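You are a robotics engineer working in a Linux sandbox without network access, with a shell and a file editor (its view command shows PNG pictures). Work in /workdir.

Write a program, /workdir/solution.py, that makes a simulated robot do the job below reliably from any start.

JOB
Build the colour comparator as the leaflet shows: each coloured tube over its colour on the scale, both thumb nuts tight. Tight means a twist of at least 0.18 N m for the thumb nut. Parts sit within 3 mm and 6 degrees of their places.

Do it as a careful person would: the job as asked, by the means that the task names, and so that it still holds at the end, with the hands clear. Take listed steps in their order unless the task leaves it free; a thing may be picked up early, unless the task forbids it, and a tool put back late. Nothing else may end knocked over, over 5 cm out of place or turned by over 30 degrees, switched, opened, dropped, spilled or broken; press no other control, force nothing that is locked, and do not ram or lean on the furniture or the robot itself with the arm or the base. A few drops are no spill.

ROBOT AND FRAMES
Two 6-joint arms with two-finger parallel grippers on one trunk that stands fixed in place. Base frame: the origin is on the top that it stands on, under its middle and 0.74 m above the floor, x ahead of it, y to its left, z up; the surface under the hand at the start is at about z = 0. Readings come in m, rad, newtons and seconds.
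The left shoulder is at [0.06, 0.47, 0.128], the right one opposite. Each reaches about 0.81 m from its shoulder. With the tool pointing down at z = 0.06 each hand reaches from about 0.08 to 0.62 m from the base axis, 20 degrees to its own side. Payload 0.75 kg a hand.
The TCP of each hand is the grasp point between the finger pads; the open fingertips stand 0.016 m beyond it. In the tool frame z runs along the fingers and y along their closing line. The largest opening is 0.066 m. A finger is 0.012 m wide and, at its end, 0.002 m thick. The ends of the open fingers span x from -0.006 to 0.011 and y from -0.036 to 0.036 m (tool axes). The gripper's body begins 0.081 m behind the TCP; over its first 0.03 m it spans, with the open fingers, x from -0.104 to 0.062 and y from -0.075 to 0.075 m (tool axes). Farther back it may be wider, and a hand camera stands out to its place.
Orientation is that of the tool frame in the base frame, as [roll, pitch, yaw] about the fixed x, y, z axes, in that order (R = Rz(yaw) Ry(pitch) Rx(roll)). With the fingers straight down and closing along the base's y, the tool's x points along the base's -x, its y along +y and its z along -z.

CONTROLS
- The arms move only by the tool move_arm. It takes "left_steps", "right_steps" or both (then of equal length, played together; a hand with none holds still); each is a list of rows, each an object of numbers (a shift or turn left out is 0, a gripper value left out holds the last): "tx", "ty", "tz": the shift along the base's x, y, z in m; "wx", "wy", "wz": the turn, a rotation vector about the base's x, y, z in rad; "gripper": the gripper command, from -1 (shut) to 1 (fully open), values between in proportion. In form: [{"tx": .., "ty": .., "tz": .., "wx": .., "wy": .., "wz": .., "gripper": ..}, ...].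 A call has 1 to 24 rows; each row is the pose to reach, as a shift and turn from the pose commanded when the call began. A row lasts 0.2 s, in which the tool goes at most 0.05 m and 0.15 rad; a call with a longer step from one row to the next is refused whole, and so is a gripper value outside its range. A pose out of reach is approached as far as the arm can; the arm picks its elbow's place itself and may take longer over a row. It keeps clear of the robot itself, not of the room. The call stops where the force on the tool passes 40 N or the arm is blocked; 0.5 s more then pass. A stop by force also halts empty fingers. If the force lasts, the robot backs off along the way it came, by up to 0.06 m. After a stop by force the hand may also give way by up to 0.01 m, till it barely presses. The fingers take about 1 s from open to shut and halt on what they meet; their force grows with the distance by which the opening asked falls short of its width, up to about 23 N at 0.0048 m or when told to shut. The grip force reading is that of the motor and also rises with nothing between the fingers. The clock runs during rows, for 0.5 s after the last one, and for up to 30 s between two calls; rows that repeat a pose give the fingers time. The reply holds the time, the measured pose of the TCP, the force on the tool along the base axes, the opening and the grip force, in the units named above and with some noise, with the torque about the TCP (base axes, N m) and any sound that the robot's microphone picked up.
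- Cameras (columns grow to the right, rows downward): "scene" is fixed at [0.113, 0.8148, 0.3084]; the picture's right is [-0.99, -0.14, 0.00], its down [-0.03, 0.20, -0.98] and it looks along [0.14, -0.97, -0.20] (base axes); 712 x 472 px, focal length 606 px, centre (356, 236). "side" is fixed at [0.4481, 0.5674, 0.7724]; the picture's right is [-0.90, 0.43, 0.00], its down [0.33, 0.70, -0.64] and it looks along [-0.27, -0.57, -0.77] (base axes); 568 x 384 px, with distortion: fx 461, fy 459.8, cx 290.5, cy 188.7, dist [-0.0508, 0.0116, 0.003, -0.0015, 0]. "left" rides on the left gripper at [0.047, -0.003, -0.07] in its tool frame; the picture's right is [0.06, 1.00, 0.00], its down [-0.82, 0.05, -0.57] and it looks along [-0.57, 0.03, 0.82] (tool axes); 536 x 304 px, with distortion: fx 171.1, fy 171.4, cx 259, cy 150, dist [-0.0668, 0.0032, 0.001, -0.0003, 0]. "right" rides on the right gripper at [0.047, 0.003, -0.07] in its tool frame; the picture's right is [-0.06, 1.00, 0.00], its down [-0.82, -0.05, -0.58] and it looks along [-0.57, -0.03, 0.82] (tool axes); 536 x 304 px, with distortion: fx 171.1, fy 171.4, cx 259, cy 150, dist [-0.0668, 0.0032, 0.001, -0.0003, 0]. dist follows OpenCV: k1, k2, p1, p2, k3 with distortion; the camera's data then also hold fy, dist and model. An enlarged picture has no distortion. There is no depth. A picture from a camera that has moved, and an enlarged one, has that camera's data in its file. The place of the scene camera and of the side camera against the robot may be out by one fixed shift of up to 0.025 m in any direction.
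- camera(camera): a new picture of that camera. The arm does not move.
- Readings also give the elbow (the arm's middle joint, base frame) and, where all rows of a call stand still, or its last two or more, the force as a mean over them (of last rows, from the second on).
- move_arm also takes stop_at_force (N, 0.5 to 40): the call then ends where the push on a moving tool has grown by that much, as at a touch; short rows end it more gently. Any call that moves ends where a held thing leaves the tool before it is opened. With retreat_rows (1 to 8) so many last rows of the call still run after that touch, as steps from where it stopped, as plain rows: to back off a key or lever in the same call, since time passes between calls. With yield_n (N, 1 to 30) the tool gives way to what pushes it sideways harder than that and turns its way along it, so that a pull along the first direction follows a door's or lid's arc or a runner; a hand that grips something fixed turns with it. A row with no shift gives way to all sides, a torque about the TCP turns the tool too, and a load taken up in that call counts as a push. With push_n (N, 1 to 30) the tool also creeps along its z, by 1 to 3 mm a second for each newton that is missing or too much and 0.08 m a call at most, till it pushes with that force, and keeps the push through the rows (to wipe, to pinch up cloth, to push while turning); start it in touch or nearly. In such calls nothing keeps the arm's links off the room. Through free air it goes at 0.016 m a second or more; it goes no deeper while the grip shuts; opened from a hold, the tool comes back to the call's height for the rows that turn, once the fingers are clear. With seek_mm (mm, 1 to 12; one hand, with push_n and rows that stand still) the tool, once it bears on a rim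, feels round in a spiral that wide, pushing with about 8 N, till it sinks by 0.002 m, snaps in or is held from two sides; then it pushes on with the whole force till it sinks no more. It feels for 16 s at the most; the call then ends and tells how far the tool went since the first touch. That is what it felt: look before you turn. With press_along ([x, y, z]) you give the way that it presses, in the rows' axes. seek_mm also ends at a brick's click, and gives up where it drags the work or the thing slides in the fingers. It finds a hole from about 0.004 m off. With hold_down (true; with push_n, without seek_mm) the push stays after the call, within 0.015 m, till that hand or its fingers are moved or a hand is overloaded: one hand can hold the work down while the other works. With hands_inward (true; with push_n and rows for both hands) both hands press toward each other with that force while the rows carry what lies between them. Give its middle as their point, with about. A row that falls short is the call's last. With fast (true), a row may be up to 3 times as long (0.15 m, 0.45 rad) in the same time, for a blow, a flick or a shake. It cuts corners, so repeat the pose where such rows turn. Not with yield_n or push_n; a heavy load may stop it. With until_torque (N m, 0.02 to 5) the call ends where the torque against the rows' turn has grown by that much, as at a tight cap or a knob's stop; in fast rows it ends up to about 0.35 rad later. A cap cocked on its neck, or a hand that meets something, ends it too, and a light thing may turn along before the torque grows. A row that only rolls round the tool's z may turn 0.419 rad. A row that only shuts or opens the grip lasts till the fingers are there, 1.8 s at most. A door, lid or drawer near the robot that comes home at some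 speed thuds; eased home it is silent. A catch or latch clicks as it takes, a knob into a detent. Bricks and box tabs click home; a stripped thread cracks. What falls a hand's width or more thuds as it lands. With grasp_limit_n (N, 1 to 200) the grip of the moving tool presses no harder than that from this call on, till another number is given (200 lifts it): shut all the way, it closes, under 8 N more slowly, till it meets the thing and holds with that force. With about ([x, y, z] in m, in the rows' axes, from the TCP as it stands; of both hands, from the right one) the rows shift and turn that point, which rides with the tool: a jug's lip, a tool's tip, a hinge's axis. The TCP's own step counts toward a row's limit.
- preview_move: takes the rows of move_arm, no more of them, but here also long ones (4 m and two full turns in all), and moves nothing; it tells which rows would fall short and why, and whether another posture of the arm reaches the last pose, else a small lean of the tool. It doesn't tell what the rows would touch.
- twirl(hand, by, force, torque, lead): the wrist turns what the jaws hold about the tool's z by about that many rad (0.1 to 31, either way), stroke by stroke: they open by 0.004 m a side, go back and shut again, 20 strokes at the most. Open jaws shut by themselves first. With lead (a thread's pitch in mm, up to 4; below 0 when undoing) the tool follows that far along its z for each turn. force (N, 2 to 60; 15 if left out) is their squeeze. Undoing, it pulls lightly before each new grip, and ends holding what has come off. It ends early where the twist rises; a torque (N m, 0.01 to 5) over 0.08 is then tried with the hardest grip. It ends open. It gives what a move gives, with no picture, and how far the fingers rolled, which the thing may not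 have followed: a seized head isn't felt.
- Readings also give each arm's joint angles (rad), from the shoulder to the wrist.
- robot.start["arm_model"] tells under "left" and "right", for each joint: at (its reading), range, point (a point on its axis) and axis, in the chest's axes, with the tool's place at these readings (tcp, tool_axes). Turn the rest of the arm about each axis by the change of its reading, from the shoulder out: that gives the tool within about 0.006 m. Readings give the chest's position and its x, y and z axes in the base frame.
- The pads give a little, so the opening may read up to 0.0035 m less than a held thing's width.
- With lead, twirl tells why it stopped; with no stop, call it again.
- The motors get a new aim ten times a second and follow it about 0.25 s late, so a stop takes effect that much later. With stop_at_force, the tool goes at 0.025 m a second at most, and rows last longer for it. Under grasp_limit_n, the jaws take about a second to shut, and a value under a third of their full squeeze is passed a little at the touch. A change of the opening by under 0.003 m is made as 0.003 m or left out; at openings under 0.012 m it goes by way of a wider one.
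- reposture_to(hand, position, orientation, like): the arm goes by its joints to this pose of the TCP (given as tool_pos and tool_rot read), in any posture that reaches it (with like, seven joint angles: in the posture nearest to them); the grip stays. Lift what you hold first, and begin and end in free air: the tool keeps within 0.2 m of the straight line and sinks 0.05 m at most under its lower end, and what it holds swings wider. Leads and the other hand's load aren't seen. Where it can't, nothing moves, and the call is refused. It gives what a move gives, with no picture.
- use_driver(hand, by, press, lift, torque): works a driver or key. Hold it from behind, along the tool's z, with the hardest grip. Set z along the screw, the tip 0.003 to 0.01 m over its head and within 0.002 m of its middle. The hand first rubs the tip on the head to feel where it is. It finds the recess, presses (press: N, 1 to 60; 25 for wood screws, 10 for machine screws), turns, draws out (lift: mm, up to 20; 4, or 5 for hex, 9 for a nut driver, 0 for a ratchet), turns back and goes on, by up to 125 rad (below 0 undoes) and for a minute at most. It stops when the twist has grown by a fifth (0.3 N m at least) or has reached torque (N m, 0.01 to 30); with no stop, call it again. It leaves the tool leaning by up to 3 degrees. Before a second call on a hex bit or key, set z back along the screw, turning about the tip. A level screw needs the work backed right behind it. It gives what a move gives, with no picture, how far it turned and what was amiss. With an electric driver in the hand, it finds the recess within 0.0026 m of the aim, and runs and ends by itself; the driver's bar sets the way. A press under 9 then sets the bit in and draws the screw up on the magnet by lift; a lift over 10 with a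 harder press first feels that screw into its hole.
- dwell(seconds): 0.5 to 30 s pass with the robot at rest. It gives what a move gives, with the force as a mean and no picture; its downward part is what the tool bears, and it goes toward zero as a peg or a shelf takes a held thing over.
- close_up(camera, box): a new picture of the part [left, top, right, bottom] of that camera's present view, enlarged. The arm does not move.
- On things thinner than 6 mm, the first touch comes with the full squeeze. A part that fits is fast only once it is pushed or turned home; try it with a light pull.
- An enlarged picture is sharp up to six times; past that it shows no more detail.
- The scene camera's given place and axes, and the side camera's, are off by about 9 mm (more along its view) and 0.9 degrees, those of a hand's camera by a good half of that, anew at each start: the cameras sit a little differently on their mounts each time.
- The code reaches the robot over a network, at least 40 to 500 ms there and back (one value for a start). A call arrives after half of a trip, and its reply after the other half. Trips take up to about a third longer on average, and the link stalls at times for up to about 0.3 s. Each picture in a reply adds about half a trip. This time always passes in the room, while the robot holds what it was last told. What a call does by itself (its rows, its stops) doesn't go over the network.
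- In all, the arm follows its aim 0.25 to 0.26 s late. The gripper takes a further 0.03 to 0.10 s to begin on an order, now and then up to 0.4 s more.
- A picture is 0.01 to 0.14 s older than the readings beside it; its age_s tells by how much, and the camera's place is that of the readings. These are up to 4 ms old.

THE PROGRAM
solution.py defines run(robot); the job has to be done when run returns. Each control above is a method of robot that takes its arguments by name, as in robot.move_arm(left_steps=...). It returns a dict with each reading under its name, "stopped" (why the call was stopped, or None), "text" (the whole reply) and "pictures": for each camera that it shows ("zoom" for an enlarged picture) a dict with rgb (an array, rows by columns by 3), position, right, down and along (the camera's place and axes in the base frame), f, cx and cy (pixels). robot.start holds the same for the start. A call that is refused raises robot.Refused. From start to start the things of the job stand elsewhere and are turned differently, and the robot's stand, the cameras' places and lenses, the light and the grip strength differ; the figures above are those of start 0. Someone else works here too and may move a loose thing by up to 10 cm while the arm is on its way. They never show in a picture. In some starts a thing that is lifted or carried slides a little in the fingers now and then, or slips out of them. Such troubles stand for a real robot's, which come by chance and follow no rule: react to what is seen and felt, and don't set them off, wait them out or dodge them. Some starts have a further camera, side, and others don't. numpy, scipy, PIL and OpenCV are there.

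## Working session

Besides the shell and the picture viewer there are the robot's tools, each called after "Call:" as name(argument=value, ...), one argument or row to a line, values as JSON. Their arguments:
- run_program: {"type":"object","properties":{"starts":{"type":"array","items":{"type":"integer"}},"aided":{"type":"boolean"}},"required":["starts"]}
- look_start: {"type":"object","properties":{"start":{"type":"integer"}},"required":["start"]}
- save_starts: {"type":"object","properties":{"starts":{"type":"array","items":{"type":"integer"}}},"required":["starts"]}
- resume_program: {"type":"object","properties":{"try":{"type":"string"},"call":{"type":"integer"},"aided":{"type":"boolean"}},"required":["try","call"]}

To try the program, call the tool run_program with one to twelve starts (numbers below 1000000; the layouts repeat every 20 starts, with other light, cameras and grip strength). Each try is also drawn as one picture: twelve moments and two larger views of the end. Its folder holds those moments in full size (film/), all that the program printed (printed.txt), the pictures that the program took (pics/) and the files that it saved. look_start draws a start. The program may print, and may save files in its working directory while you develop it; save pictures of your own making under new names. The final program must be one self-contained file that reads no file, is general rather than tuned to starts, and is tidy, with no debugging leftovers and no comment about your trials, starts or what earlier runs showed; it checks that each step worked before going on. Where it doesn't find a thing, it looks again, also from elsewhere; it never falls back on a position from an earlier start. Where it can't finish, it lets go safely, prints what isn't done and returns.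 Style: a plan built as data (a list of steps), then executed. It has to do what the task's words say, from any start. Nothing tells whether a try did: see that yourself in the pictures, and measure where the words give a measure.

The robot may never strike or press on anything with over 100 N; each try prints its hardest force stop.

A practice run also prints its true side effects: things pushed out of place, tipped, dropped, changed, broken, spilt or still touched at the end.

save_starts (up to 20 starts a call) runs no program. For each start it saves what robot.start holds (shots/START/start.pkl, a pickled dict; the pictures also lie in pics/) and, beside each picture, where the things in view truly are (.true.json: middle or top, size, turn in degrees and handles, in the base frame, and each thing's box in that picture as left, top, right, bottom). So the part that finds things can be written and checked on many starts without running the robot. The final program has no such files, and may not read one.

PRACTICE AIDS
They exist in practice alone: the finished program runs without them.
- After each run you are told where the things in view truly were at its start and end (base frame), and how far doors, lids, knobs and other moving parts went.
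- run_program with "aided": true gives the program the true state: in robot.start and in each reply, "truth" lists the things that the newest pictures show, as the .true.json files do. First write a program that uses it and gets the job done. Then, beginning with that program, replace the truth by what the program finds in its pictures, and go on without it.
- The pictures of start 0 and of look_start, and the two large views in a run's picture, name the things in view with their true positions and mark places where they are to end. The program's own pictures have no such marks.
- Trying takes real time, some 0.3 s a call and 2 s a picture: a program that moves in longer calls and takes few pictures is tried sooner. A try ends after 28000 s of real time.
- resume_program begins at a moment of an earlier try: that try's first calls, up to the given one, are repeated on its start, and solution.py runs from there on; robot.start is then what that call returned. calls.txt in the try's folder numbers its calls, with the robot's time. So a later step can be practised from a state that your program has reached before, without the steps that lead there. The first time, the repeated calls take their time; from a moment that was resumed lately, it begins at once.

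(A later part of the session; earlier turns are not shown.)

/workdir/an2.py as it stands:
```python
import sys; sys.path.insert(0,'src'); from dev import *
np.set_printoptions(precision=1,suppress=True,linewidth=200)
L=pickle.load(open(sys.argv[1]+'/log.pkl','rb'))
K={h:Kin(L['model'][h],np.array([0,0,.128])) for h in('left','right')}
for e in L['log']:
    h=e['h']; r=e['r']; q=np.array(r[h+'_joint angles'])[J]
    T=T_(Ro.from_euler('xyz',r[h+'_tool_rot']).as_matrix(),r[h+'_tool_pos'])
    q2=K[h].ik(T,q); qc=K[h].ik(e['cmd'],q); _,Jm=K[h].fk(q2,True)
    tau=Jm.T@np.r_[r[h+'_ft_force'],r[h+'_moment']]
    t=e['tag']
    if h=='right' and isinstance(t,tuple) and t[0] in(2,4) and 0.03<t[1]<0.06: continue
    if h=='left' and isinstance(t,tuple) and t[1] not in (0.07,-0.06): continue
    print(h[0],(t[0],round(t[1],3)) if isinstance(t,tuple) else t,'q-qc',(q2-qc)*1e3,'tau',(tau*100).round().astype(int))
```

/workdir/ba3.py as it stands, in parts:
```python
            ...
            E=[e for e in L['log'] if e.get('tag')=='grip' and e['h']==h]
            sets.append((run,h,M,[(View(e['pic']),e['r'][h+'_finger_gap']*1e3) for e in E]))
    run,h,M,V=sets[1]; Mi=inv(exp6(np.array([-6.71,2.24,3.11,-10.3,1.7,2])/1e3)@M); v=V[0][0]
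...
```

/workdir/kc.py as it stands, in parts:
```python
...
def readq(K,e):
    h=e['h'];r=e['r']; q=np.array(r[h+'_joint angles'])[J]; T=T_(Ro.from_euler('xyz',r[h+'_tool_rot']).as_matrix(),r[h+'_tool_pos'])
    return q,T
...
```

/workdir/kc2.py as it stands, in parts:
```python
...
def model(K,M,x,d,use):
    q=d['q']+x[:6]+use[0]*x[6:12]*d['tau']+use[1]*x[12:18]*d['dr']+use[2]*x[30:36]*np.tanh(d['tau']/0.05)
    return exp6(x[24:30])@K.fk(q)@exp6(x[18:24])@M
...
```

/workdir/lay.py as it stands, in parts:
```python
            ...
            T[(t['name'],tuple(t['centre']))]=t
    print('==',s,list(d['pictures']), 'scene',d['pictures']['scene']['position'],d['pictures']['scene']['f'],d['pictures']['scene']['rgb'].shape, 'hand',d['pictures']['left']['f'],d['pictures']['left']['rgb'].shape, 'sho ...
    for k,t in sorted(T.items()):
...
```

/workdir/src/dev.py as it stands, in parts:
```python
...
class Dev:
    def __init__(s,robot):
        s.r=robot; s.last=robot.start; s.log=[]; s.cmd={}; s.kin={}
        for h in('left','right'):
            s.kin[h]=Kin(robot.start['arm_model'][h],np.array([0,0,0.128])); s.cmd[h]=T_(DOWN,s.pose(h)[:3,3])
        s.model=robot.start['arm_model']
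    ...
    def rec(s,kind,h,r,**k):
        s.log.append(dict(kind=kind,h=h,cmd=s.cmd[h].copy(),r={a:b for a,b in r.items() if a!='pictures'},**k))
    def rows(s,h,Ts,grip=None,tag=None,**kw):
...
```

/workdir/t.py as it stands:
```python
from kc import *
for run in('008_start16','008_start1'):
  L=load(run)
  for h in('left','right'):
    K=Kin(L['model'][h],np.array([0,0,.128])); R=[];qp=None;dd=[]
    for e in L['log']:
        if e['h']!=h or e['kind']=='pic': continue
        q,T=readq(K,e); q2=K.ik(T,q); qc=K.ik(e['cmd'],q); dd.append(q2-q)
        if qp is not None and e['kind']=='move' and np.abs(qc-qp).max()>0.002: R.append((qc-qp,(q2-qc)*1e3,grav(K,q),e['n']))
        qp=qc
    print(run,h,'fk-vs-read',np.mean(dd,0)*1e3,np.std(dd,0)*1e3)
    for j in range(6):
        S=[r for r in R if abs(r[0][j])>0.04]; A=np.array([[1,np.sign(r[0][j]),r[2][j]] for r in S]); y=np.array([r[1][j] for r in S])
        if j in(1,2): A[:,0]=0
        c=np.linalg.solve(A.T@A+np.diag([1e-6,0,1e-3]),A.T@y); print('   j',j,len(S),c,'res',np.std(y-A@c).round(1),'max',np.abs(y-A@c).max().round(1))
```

```bash
cd /workdir && df -h . | tail -1 && du -sh runs && ls runs/008_start1/pics | head -5 && head -c 600 runs/008_start1/calls.txt && mkdir -p old && mv ba*.py ba1.pkl an2.py kc.py kc2.py vis0.py fit_*.pkl o1.txt o2.txt t.py old/ && mv src/* old/ && cat > src/a_geometry.py <<'EOF'
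import cv2
import numpy as np
from scipy.spatial import ConvexHull

MM = 1e-3
DEG = np.pi / 180


# ---------------------------------------------------------------- poses

def pose(rotation=None, position=(0, 0, 0)):
    """Homogeneous transform(s) from rotation matrices and positions."""
    rotation = np.eye(3) if rotation is None else np.asarray(rotation)
    position = np.asarray(position, float)
    lead = np.broadcast_shapes(rotation.shape[:-2], position.shape[:-1])
    out = np.zeros(lead + (4, 4))
    out[..., :3, :3], out[..., :3, 3], out[..., 3, 3] = rotation, position, 1
    return out


def turn(axis, angle):
    """Rotation matrices about the coordinate axis 0, 1 or 2."""
    angle = np.asarray(angle, float)
    a, b = (axis + 1) % 3, (axis + 2) % 3
    out = np.zeros(angle.shape + (3, 3))
    out[..., axis, axis] = 1
    out[..., a, a] = out[..., b, b] = np.cos(angle)
    out[..., b, a], out[..., a, b] = np.sin(angle), -np.sin(angle)
    return out


def shift(x=0.0, y=0.0, z=0.0):
    return pose(position=np.stack(np.broadcast_arrays(x, y, z), -1))


def on_table(x, y, yaw):
    return pose(turn(2, yaw), (x, y, 0))


def inv(transform):
    back = np.swapaxes(transform[..., :3, :3], -1, -2)
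    return pose(back, -(back @ transform[..., :3, 3:])[..., 0])


def apply(transform, points):
    points = np.asarray(points, float)
    if points.ndim == 1:
        return transform[..., :3, :3] @ points + transform[..., :3, 3]
    return points @ np.swapaxes(transform[..., :3, :3], -1, -2) + transform[..., None, :3, 3]


def rotation_vector(rotation):
    sine = (rotation - rotation.T)[[2, 0, 1], [1, 2, 0]] / 2
    if np.trace(rotation) > 2.9:
        return sine * (1 + sine @ sine / 6)
    return cv2.Rodrigues(np.ascontiguousarray(rotation))[0].ravel()


def from_twist(twist):
    return pose(cv2.Rodrigues(np.array(twist[3:], float))[0], twist[:3])


def to_twist(transform):
    return np.r_[transform[:3, 3], rotation_vector(transform[:3, :3])]


def adjoint(transform):
    rotation = transform[:3, :3]
    out = np.zeros((6, 6))
    out[:3, :3] = out[3:, 3:] = rotation
    out[:3, 3:] = np.cross(transform[:3, 3], rotation.T).T
    return out


def wrap(angle):
    return (angle + np.pi) % (2 * np.pi) - np.pi


def heading(transform):
    return np.arctan2(transform[1, 0], transform[0, 0])


def lean(transform):
    """Angle between the z axis of a pose and the vertical."""
    return np.arccos(np.clip(transform[2, 2], -1, 1))


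def pointing(yaw, tilt):
    """Tool rotation with the fingers swung by tilt from straight down toward the heading yaw."""
    return turn(2, yaw) @ turn(1, np.pi - np.asarray(tilt, float))


def grid(*axes):
    return [values.ravel() for values in np.meshgrid(*axes, indexing="ij")]


# ---------------------------------------------------------------- shapes

class Shape:
    """A rigid thing, given in mm: edges that cameras see and convex solids that hide and obstruct."""

    def __init__(self):
        self.points, self.tangents = np.zeros((0, 3)), np.zeros((0, 3))
        self.drums, self.solids = [], []
        self.skin = np.zeros((0, 3))

    def _add_edge(self, points, tangents):
        self.points = np.vstack([self.points, points * MM])
        self.tangents = np.vstack([self.tangents, tangents])

    def line(self, start, end, count):
        start, way = np.array(start, float), np.subtract(end, start)
        along = 0.05 + 0.9 * (np.arange(count) + 0.5) / count
        self._add_edge(start + along[:, None] * way, np.tile(way / np.linalg.norm(way), (count, 1)))

    def rectangle(self, xs, ys, z, counts):
        for y in ys:
            self.line((xs[0], y, z), (xs[1], y, z), counts[0])
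        for x in xs:
            self.line((x, ys[0], z), (x, ys[1], z), counts[1])

    def ring(self, x, y, z, radius, count=24):
        angle = np.arange(count) * 2 * np.pi / count
        cos, sin = np.cos(angle), np.sin(angle)
        self._add_edge(np.c_[x + radius * cos, y + radius * sin, z + 0 * angle], np.c_[-sin, cos, 0 * angle])

    def drum(self, x, y, zs, radius, count):
        """The two outlines of an upright cylinder."""
        heights = zs[0] + (zs[1] - zs[0]) * (np.arange(count) + 0.5) / count
        self.drums.append((np.array([x, y]) * MM, radius * MM, heights * MM))

    def hull(self, corners, spacing=None):
        """Add a convex solid; with spacing, also skin points for when it moves among obstacles."""
        corners = np.array(corners, float) * MM
        hull = ConvexHull(corners)
        planes = np.unique(hull.equations.round(6), axis=0)
        self.solids.append((planes, corners))
        if spacing:
            skin = []
            for a, b, c in corners[hull.simplices]:
                parts = int(max(np.linalg.norm([a - b, b - c, c - a], axis=1)) / (0.5 * spacing * MM)) + 1
                u, v = (w / parts for w in grid(np.arange(parts + 1), np.arange(parts + 1)))
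                skin.append((a + u[:, None] * (b - a) + v[:, None] * (c - a))[u + v <= 1.0001])
            skin = np.vstack([corners] + skin)
            first = np.unique(np.floor(skin / (spacing * MM)), axis=0, return_index=True)[1]
            self.skin = np.vstack([self.skin, corners, skin[first]])

    def box(self, xs, ys, zs, spacing=None):
        self.hull(np.transpose(grid(xs, ys, zs)), spacing)

    def post(self, x, y, zs, radius, spacing=None):
        angle, z = grid(np.arange(12) * np.pi / 6, zs)
        self.hull(np.c_[x + radius * np.cos(angle), y + radius * np.sin(angle), z], spacing)

    def edges(self, eye):
        """Edge points and their tangents as seen from eye."""
        points, tangents = [self.points], [self.tangents]
        for centre, radius, heights in self.drums:
            way = eye[:2] - centre
            half = np.arccos(min(1, radius / (np.linalg.norm(way) + 1e-9)))
            for angle in np.arctan2(way[1], way[0]) + np.array([-half, half]):
                rim = centre + radius * np.array([np.cos(angle), np.sin(angle)])
                points.append(np.c_[np.tile(rim, (len(heights), 1)), heights])
                tangents.append(np.tile([0, 0, 1.0], (len(heights), 1)))
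        return np.vstack(points), np.vstack(tangents)

    def hides(self, eye, points, grow):
        """Which points lie behind a solid, grown by so much, as seen from eye."""
        hidden = np.zeros(len(points), bool)
        for planes, _ in self.solids:
            outside = points @ planes[:, :3].T + planes[:, 3] - grow
            rate = planes[:, :3] @ eye + planes[:, 3] - grow - outside
            rate[np.abs(rate) < 1e-12] = 1e-12
            crossing = -outside / rate
            enter = np.where(rate < 0, crossing, 0).max(1).clip(0)
            hidden |= enter < np.where(rate > 0, crossing, 1).min(1).clip(max=1)
        return hidden

    def distance(self, points):
        """A lower bound of each point's distance from the solids; negative inside."""
        return np.min([(points @ planes[:, :3].T + planes[:, 3]).max(1) for planes, _ in self.solids], 0)

    def corners(self):
        return np.vstack([corners for _, corners in self.solids])
EOF
cat > src/b_things.py <<'EOF'


# ---------------------------------------------------------------- the kit and the hands
# Origins lie under the middle of each thing. The block's x runs along its scale, its y toward the screen.

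ROW_Y, FLOOR_Z, DECK_Z, POST_Z, STUD_Z, STUD_X = -2, 21, 56, 92, 114.5, 134
SCALE = {"red": -108, "orange": -84, "yellow": -60, "green": -36, "teal": -12, "blue": 12, "purple": 36}
CELL_X = (69, 99)
SLOT_Y = 12.5
RACK_HOLES = [(x, y) for y in (-60, 0, 60) for x in (-50, 0, 50)]
RACK_FLOOR_Z = 5
TUBE_LENGTH, CELL_LENGTH = 70, 118
SCREEN_HEIGHT, BAR_HEIGHT, NUT_HEIGHT = 50, 8, 15


def block_shape():
    shape = Shape()
    for z in (1.5, 6):
        shape.rectangle((-150, 150), (-38, 38), z, (50, 14))
    shape.box((-150, 150), (-38, 38), (0, 6))
    shape.box((-146, 146), (-14, 10), (0, DECK_Z))
    shape.box((-146, 146), (-14, 19), (0, FLOOR_Z))
    shape.line((-146, -14, DECK_Z), (146, -14, DECK_Z), 50)
    shape.line((-104, 10, DECK_Z), (104, 10, DECK_Z), 40)
    for side in (-1, 1):
        outline = [(146, -14, 10), (146, 19, 12), (104, 19, 3), (104, 15, 6), (116, 15, 4), (116, 10, 0)]
        for (x0, y0, count), (x1, y1, _) in zip(outline, outline[1:]):
            shape.line((side * x0, y0, DECK_Z), (side * x1, y1, DECK_Z), count)
        shape.box((side * 104, side * 146), (15, 19), (0, DECK_Z))
        shape.box((side * 116, side * 146), (0, 19), (0, DECK_Z))
        for y in (-14, 19):
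            shape.line((side * 146, y, 6), (side * 146, y, DECK_Z), 12)
        x = side * STUD_X
        for radius, zs, count in ((7, (DECK_Z, POST_Z), 12), (3, (POST_Z, STUD_Z - 1), 8)):
            shape.drum(x, ROW_Y, zs, radius, count)
        shape.post(x, ROW_Y, (0, POST_Z), 7)
        shape.post(x, ROW_Y, (0, STUD_Z), 3)
        shape.ring(x, ROW_Y, POST_Z, 7)
        shape.ring(x, ROW_Y, DECK_Z, 7)
    for x in (*SCALE.values(), *CELL_X):
        shape.rectangle((x - 8.8, x + 8.8), (ROW_Y - 8.8, ROW_Y + 8.8), DECK_Z, (6, 6))
    return shape


def rack_shape():
    shape = Shape()
    for z in (1.5, 27):
        shape.rectangle((-75, 75), (-82, 82), z, (30, 30))
    for x, y in zip(*grid((-75, 75), (-82, 82))):
        shape.line((x, y, 2), (x, y, 27), 6)
    for x, y in RACK_HOLES:
        shape.ring(x, y, 27, 9, 16)
    shape.box((-75, 75), (-82, 82), (0, 27))
    return shape


def tube_shape(length):
    shape = Shape()
    shape.ring(0, 0, length - 0.7, 7.7, 32)
    shape.drum(0, 0, (length - 14, length - 1), 8, 8)
    shape.drum(0, 0, (3, 45), 7.2, 16)
    shape.post(0, 0, (0, length), 8, 7)
    return shape


def screen_shape():
    shape = Shape()
    for z in (0, SCREEN_HEIGHT):
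        shape.rectangle((-115, 115), (-1.5, 1.5), z, (50, 2))
    for x, y in zip(*grid((-115, 115), (-1.5, 1.5))):
        shape.line((x, y, 0), (x, y, SCREEN_HEIGHT), 16)
    shape.box((-115, 115), (-1.5, 1.5), (0, SCREEN_HEIGHT), 10)
    return shape


def bar_shape():
    shape = Shape()
    for z in (0, BAR_HEIGHT):
        shape.rectangle((-147, 147), (-15, 15), z, (50, 12))
    for x, radius in ((-STUD_X, 3.6), (STUD_X, 3.6), (CELL_X[0], 9.2), (CELL_X[1], 9.2)):
        shape.ring(x, 0, BAR_HEIGHT, radius)
    shape.box((-147, 147), (-15, 15), (0, BAR_HEIGHT), 10)
    return shape


def rest_shape():
    """The plate under bar and screen, in the axes of the bar as it lies there."""
    shape = Shape()
    shape.rectangle((-100, 100), (-20, 65), 4, (40, 16))
    shape.box((-100, 100), (-20, 65), (0, 4))
    return shape


def nut_shape():
    shape = Shape()
    for z in (5, NUT_HEIGHT):
        shape.ring(0, 0, z, 13, 40)
    shape.ring(0, 0, NUT_HEIGHT, 3, 12)
    shape.drum(0, 0, (5, NUT_HEIGHT), 13, 5)
    shape.post(0, 0, (5, NUT_HEIGHT), 13, 7)
    shape.post(0, 0, (0, 5), 8.5, 7)
    return shape


def finger_shape(side):
    """One finger in tool axes, with its pad at y = 0."""
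    shape = Shape()
    tip_front, tip_back = (9.03, side * 0.24, 16.3), (-0.99, side * -0.05, 15.27)
    shape.line(tip_front, tip_back, 8)
    shape.line(tip_front, (16.34, side * 18.49, -22), 24)
    shape.line(tip_back, (-24.17, side * 6.49, -48), 36)
    sections = [(16, (-1, 9), (0, 2)), (-22, (-15, 17), (3, 18.5)), (-45, (-25, 29), (6, 25)), (-75, (-20, 24), (3, 26))]
    for lower, upper, spacing in zip(sections, sections[1:], (4, 9, 14)):
        shape.hull([(x, side * y, z) for z, xs, ys in (lower, upper) for x in xs for y in ys], spacing)
    return shape


def palm_shape():
    """Rail, plate, hand camera, motor, large camera housing and wrist, in tool axes."""
    shape = Shape()
    for xs, half, zs in (((-20, 22), 75, (-100, -75)), ((-32, 34), 40, (-105, -97)), ((20, 64), 12, (-104, -76)),
                         ((-35, 16), 25, (-138, -95)), ((-112, -35), 25, (-145, -103)), ((-35, 35), 35, (-225, -138))):
        shape.box(xs, (-half, half), zs, 16)
    return shape


def link_shape(length, half):
    shape = Shape()
    shape.box((-half, half), (-half, half), (-half, length + 20), 30)
    return shape
EOF
cat > src/c_filter.py <<'EOF'


# ---------------------------------------------------------------- estimation

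class Filter:
    """One Kalman filter over the errors of the arms and cameras and the poses of all things."""

    def __init__(self):
        self.state, self.cov = np.zeros(0), np.zeros((0, 0))

    def reserve(self, sigmas):
        first = len(self.state)
        self.state = np.r_[self.state, np.zeros(len(sigmas))]
        self.cov = np.pad(self.cov, (0, len(sigmas)))
        slots = slice(first, len(self.state))
        self.blur(slots, sigmas)
        return slots

    def blur(self, slots, sigmas, keep=1.0):
        """Keep only a share of what is known about these states, and add noise."""
        self.state[slots] *= keep
        self.cov[slots, :] *= keep
        self.cov[:, slots] *= keep
        self.cov[slots, slots] += np.diag(np.square(sigmas))

    def predict(self, observer, frames):
        """Poses of the frames in the observer's axes, and their Jacobian."""
        eye, eye_jacobian = observer.locate()
        poses, jacobians = [], []
        for frame in frames:
            place, jacobian = frame.locate()
            poses.append(inv(eye) @ place)
            jacobians.append(jacobian - adjoint(inv(poses[-1])) @ eye_jacobian)
        return poses, np.vstack(jacobians)

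    def update(self, observer, frames, seen, info, pull, noise):
        """Fuse relative poses whose cost about seen is  twist' info twist / 2 - pull' twist."""
        prior = self.state.copy()
        for _ in range(3):
            poses, jacobian = self.predict(observer, frames)
            gap = np.concatenate([to_twist(inv(a) @ b) for a, b in zip(poses, seen)])
            spread = jacobian @ self.cov @ jacobian.T + np.diag(np.square(noise))
            gain = self.cov @ jacobian.T @ np.linalg.inv(np.eye(len(gap)) + info @ spread)
            self.state = prior + gain @ (pull + info @ (gap + jacobian @ (self.state - prior)))
        self.cov -= gain @ info @ jacobian @ self.cov
        self.cov = (self.cov + self.cov.T) / 2


def spread_of(shifts, turns):
    """Six standard deviations from mm and degrees, each one number or three."""
    return np.r_[np.broadcast_to(shifts, 3) * MM, np.broadcast_to(turns, 3) * DEG]


class Frame:
    """An estimated pose that rides on its parent, or stands in the base frame."""

    def __init__(self, estimator, parent, local, sigmas=None, shape=None, name=""):
        self.filter, self.parent, self.local, self.shape, self.name = estimator, parent, local, shape, name
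        self.slots = None if sigmas is None else estimator.reserve(sigmas)

    def relative(self):
        return self.local if self.slots is None else self.local @ from_twist(self.filter.state[self.slots])

    def pose(self):
        return self.relative() if self.parent is None else self.parent.pose() @ self.relative()

    def position(self, point=(0, 0, 0)):
        return apply(self.pose(), np.array(point) * MM)

    def locate(self):
        place, jacobian = self.relative(), np.zeros((6, len(self.filter.state)))
        if self.parent is not None:
            above, jacobian = self.parent.locate()
            place, jacobian = above @ place, adjoint(inv(place)) @ jacobian
        if self.slots is not None:
            jacobian[:, self.slots] += np.eye(6)
        return place, jacobian

    def blur(self, sigmas):
        self.local, self.filter.state[self.slots] = self.relative(), 0
        self.filter.blur(self.slots, sigmas)

    def put(self, parent, local, sigmas):
        """Forget the pose and begin anew."""
        self.parent, self.local = parent, local
        self.filter.blur(self.slots, sigmas, keep=0)

    def attach(self, parent):
        """Ride on another frame from now on, with all that is known so far."""
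        estimator = self.filter
        (self.local,), jacobian = estimator.predict(parent, [self])
        change = np.eye(len(estimator.state))
        change[self.slots] = jacobian
        estimator.cov = change @ estimator.cov @ change.T
        estimator.state[self.slots] = 0
        self.parent = parent

    def rides_on(self, other):
        return self is other or self.parent is not None and self.parent.rides_on(other)
EOF
cat > src/d_arm.py <<'EOF'


# ---------------------------------------------------------------- arms

JOINTS = [0, 1, 3, 4, 5, 6]
FULL_GAP = 66 * MM


class Kinematics:
    """Closed-form kinematics of one arm; its joint angles are signed so that both arms are alike."""

    MASSES = ((1, 0.8, 0.7), (2, 0.32, 0.5), (2, 0.41, 0.85), (4, 0.12, 0.35), (5, 0.6, 0.5))

    def __init__(self, model, chest):
        points = np.array(model["point"])[JOINTS] + chest
        side = np.sign(model["axis"][0][2])
        self.signs = np.array([side, 1, 1, side, 1, side])
        self.limits = np.array(model["range"])[JOINTS]
        angles = np.array(model["at"])[JOINTS] * self.signs
        self.shoulder = points[1]
        upper = turn(2, -angles[0]) @ (points[2] - points[1])
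        self.upper, self.crank = np.linalg.norm(upper), np.arctan2(upper[0], upper[2]) - angles[1]
        self.forearm = np.linalg.norm(points[4] - points[2])
        self.hand = np.linalg.norm(np.array(model["tcp"]) + chest - points[4])

    def links(self, q):
        """Poses of the upper arm, the forearm and the tool."""
        q = np.moveaxis(q, -1, 0)
        upper = pose(turn(2, q[0]) @ turn(1, q[1] + self.crank), self.shoulder)
        forearm = upper @ pose(turn(1, q[2] - self.crank), (0, 0, self.upper))
        wrist = pose(turn(2, q[3]) @ turn(1, q[4]) @ turn(2, q[5]), (0, 0, self.forearm))
        return upper, forearm, forearm @ wrist @ shift(z=self.hand)

    def forward(self, q):
        return self.links(q)[2]

    def inverse(self, tool):
        """Joint angles for tool poses, and how much room is left to the ends of reach and range (rad)."""
        wrist = tool[..., :3, 3] - self.hand * tool[..., :3, 2] - self.shoulder
        out, span = np.hypot(wrist[..., 0], wrist[..., 1]), np.linalg.norm(wrist, axis=-1)
        cosine = (span ** 2 - self.upper ** 2 - self.forearm ** 2) / (2 * self.upper * self.forearm)
        bend = np.arccos(np.clip(cosine, -1, 1))
        waist = np.arctan2(wrist[..., 1], wrist[..., 0])
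        slope = np.arctan2(out, wrist[..., 2]) - np.arctan2(self.forearm * np.sin(bend),
                                                           self.upper + self.forearm * np.cos(bend))
        rest = turn(1, -slope - bend) @ turn(2, -waist) @ tool[..., :3, :3]
        q = np.stack([waist, slope - self.crank, bend + self.crank,
                      np.arctan2(rest[..., 1, 2], rest[..., 0, 2]), np.arccos(np.clip(rest[..., 2, 2], -1, 1)),
                      np.arctan2(rest[..., 2, 1], -rest[..., 2, 0])], -1)
        room = np.minimum(q - self.limits[:, 0], self.limits[:, 1] - q).min(-1)
        return q, np.min([room, bend - 0.12, q[..., 4] - 0.3, 1.9 - np.abs(q[..., 3]), out * 5 - 0.4], 0)

    def axes(self, q):
        """The tool pose, and a point and the direction of each joint's axis."""
        upper, forearm, tool = self.links(q)
        wrist = apply(forearm, (0, 0, self.forearm))
        pitch = forearm[:3, :3] @ turn(2, q[3])[:, 1]
        return (tool, np.array([self.shoulder, self.shoulder, forearm[:3, 3], wrist, wrist, wrist]),
                np.array([(0, 0, 1), upper[:3, 1], upper[:3, 1], forearm[:3, 2], pitch, tool[:3, 2]]))

    def jacobian(self, q):
        """Twist of the tool, in its own axes, for a turn of each joint."""
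        tool, points, axes = self.axes(q)
        return np.vstack([(np.cross(axes, tool[:3, 3] - points) @ tool[:3, :3]).T, (axes @ tool[:3, :3]).T])

    def gravity(self, q):
        """Torque of the arm's weight about each joint."""
        tool, points, axes = self.axes(q)
        spans = {1: points[1:3], 2: points[2:4], 4: (points[4], tool[:3, 3]), 5: (points[4], apply(tool, (-0.024, 0, 0)))}
        torque = np.zeros(6)
        for joint, mass, share in self.MASSES:
            centre = spans[joint][0] + share * (spans[joint][1] - spans[joint][0])
            arm, axis = centre - points[:joint + 1], axes[:joint + 1]
            torque[:joint + 1] += 9.81 * mass * (axis[:, 1] * arm[:, 0] - axis[:, 0] * arm[:, 1])
        return torque


class Arm(Frame):
    """An arm: as a frame it is the true tool pose, estimated from the joint readings and their errors."""

    SAG = 2.4e-3
    FRICTION = np.array([2, 13, 9, 3, 6, 5]) * 1e-3
    WANDER = np.array([0.8, 1.5, 1.5, 2, 2.5, 2]) * 1e-3

    def __init__(self, robot, estimator, name):
        start = robot.start
        foot = Frame(estimator, None, np.eye(4), spread_of(0.5, (0.15, 0.15, 0.05)))
        super().__init__(estimator, foot, np.eye(4), shape=palm_shape(), name=name)
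        self.robot = robot
        self.kin = Kinematics(start["arm_model"][name], np.round(start["chest position"], 3))
        self.offsets = estimator.reserve(np.array([10, 12, 12, 20, 40, 40]) * 1e-3)
        self.give = estimator.reserve(np.array([0, 2, 4, 10, 12, 5]) * 1e-3)
        self.wander = estimator.reserve(self.WANDER)
        self.fingers = [Frame(estimator, self, np.eye(4), shape=finger_shape(side), name="finger") for side in (-1, 1)]
        self.limbs = [Frame(estimator, None, np.eye(4), shape=link_shape(300, 35), name="limb") for _ in range(2)]
        self.q = self.load = self.gap = self.squeeze = self.held = None
        self.read(start)
        self.mount = inv(self.kin.forward(self.q)) @ camera_pose(start["pictures"][name])
        self.camera = Frame(estimator, self, self.mount, spread_of(4, 0.7))
        self.aim = self.q - self.SAG * self.load
        self.trail = np.array([self.FRICTION, -self.FRICTION])

    def errors(self, load):
        state = self.filter.state
        return state[self.offsets] + state[self.give] * load + state[self.wander]

    def joints(self):
        return self.q + self.errors(self.load)

    def relative(self):
        return self.kin.forward(self.joints())

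    def locate(self):
        place, jacobian = super().locate()
        joints = self.kin.jacobian(self.joints())
        jacobian[:, self.offsets] = jacobian[:, self.wander] = joints
        jacobian[:, self.give] = joints * self.load
        return place, jacobian

    def read(self, reply):
        roll, pitch, yaw = reply[self.name + "_tool_rot"]
        self.stand_at(pose(turn(2, yaw) @ turn(1, pitch) @ turn(0, roll), reply[self.name + "_tool_pos"]))
        self.gap, self.squeeze = reply[self.name + "_finger_gap"], reply[self.name + "_grasp_force"]
        for side, finger in zip((-1, 1), self.fingers):
            finger.local = shift(y=side * self.gap / 2)

    def stand_at(self, reading):
        q = self.kin.inverse(reading)[0]
        if self.q is not None:
            keep = np.exp(-np.linalg.norm(q - self.q) / 0.6)
            self.filter.blur(self.wander, self.WANDER * np.sqrt(1 - keep ** 2), keep)
        self.q, self.load = q, self.kin.gravity(q)
        for limb, place in zip(self.limbs, self.kin.links(q)):
            limb.local = place

    def solve(self, tools):
        """True joint angles for true tool poses, with the room left."""
        return self.kin.inverse(inv(self.parent.pose()) @ tools)

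    def aims_for(self, tools):
        """Joint commands that bring the true tool along these poses, despite sag and friction."""
        aims, goals, at = [], [], self.q
        trail = self.q - self.aim - self.SAG * self.load
        for q in self.solve(tools)[0]:
            load = self.kin.gravity(q)
            goal = q - self.errors(load)
            moves = np.abs(goal - at) > 1e-3
            trail = np.where(moves, np.where(goal > at, self.trail[1], self.trail[0]), trail)
            at = np.where(moves, goal, at)
            aims.append(at - self.SAG * load - trail)
            goals.append(at)
        return np.array(aims), np.array(goals)

    def send(self, aims, gap=None, **options):
        """One move_arm call through these joint commands."""
        begin, rows = self.kin.forward(self.aim), []
        for tool in self.kin.forward(aims):
            step = np.r_[tool[:3, 3] - begin[:3, 3], rotation_vector(tool[:3, :3] @ begin[:3, :3].T)]
            rows.append(dict(zip(("tx", "ty", "tz", "wx", "wy", "wz"), step.tolist())))
            if gap is not None:
                rows[-1]["gripper"] = float(np.clip(2 * gap / FULL_GAP - 1, -1, 1))
        reply = self.robot.move_arm(**{self.name + "_steps": rows}, **options)
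        self.aim = aims[-1]
        self.read(reply)
        return reply

    def follow(self, tools, speed=0.2, rest=0, free=True):
        """Move along true tool poses, easing in and out. In free air, learn how the joints trail."""
        aims, goals = self.aims_for(np.reshape(tools, (-1, 4, 4)))
        aims, goals = np.vstack([self.aim, aims]), np.vstack([self.q, goals])
        places = self.kin.forward(aims)
        steps = [max(np.linalg.norm(twist[:3]), 0.3 * np.linalg.norm(twist[3:]), 0.25 * np.abs(change).max(), 1e-6)
                 for twist, change in zip(map(to_twist, inv(places[:-1]) @ places[1:]), np.diff(aims, axis=0))]
        way = np.r_[0, np.cumsum(steps)]
        count = int(way[-1] / (0.2 * speed)) + 1
        pace = np.minimum(np.minimum(np.arange(count + 2) + 1.5, np.arange(count + 2)[::-1] + 0.7) / 3, 1)
        pace = pace if count > 2 else np.ones(count)
        marks = np.r_[np.cumsum(pace) / pace.sum(), np.ones(rest)] * way[-1]
        rows = np.transpose([np.interp(marks, way, column) for column in aims.T])
        for first in range(0, len(rows), 24):
            reply = self.send(rows[first:first + 24])
            if reply["stopped"]:
                self.take_up_slack()
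                raise Trouble(f"the {self.name} arm was stopped: {reply['stopped']}")
        if free:
            self.learn_trail(goals)

    def learn_trail(self, goals):
        trail = self.q - self.aim - self.SAG * self.load
        for joint, column in enumerate(goals.T):
            earlier = column[np.abs(column - column[-1]) > 4e-3]
            if len(earlier):
                forward = int(column[-1] > earlier[-1])
                self.trail[forward, joint] += 0.35 * np.clip(trail[joint] - self.trail[forward, joint], -0.01, 0.01)

    def take_up_slack(self):
        """After a call that chose its own end, take the command to lie where the arm rests."""
        self.aim = self.q - self.SAG * self.load

    def synchronise(self):
        """In free air, give the present pose as an absolute command, so that the command is known again."""
        self.take_up_slack()
        tool = self.kin.forward(self.aim)
        angles = [np.arctan2(tool[2, 1], tool[2, 2]), -np.arcsin(tool[2, 0]), heading(tool)]
        like = np.insert(self.q * self.kin.signs, 2, 0)
        self.read(self.robot.reposture_to(hand=self.name, position=tool[:3, 3].tolist(),
                                          orientation=[float(a) for a in angles], like=like.tolist()))

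    def grip(self, gap, **options):
        self.send(np.tile(self.aim, (2, 1)), gap, **options)


class Trouble(Exception):
    """A step did not work out as planned."""
EOF
```

```text
/dev/vda        252G  1.7G   80G   3% /
276M	runs
000_left.json
000_left.png
000_right.json
000_right.png
000_scene.json
1 1.7 s reposture_to
2 3.6 s reposture_to
3 4.4 s move_arm
4 5.3 s move_arm
5 5.4 s camera
6 6.5 s move_arm
7 7.5 s move_arm
8 7.5 s camera
9 8.7 s move_arm
10 9.7 s move_arm
11 9.7 s camera
12 10.7 s move_arm
13 11.7 s move_arm
14 11.7 s camera
15 12.7 s move_arm
16 13.6 s move_arm
17 13.7 s camera
18 15.0 s move_arm
19 15.9 s move_arm
20 15.9 s camera
21 17.5 s move_arm
22 18.5 s move_arm
23 18.5 s camera
24 19.3 s move_arm
25 20.3 s move_arm
26 20.3 s camera
27 21.5 s move_arm
28 22.4 s move_arm
29 22.5 s camera
30 23.6 s move_arm
31 24.6 s move_arm
32 24.6 s camera
33 25.6 s move_arm
34 26
```

```bash
cd /workdir && ls . src old && wc -l src/* && tail -5 src/d_arm.py
```

```text
.:
grid.py
lay.py
mont.py
old
pics
runs
shots
solution.py
src
start0
v

old:
an2.py
ba0.py
ba1.pkl
ba1.py
ba2.py
ba3.py
ba4.py
dev.py
e1.py
e2.py
e3.py
e4.py
fit_008_start1.pkl
fit_008_start16.pkl
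kc.py
kc2.py
o1.txt
o2.txt
t.py
vis0.py

src:
a_geometry.py
b_things.py
c_filter.py
d_arm.py
  184 src/a_geometry.py
  130 src/b_things.py
   99 src/c_filter.py
  214 src/d_arm.py
  627 total
        self.send(np.tile(self.aim, (2, 1)), gap, **options)


class Trouble(Exception):
    """A step did not work out as planned."""
```

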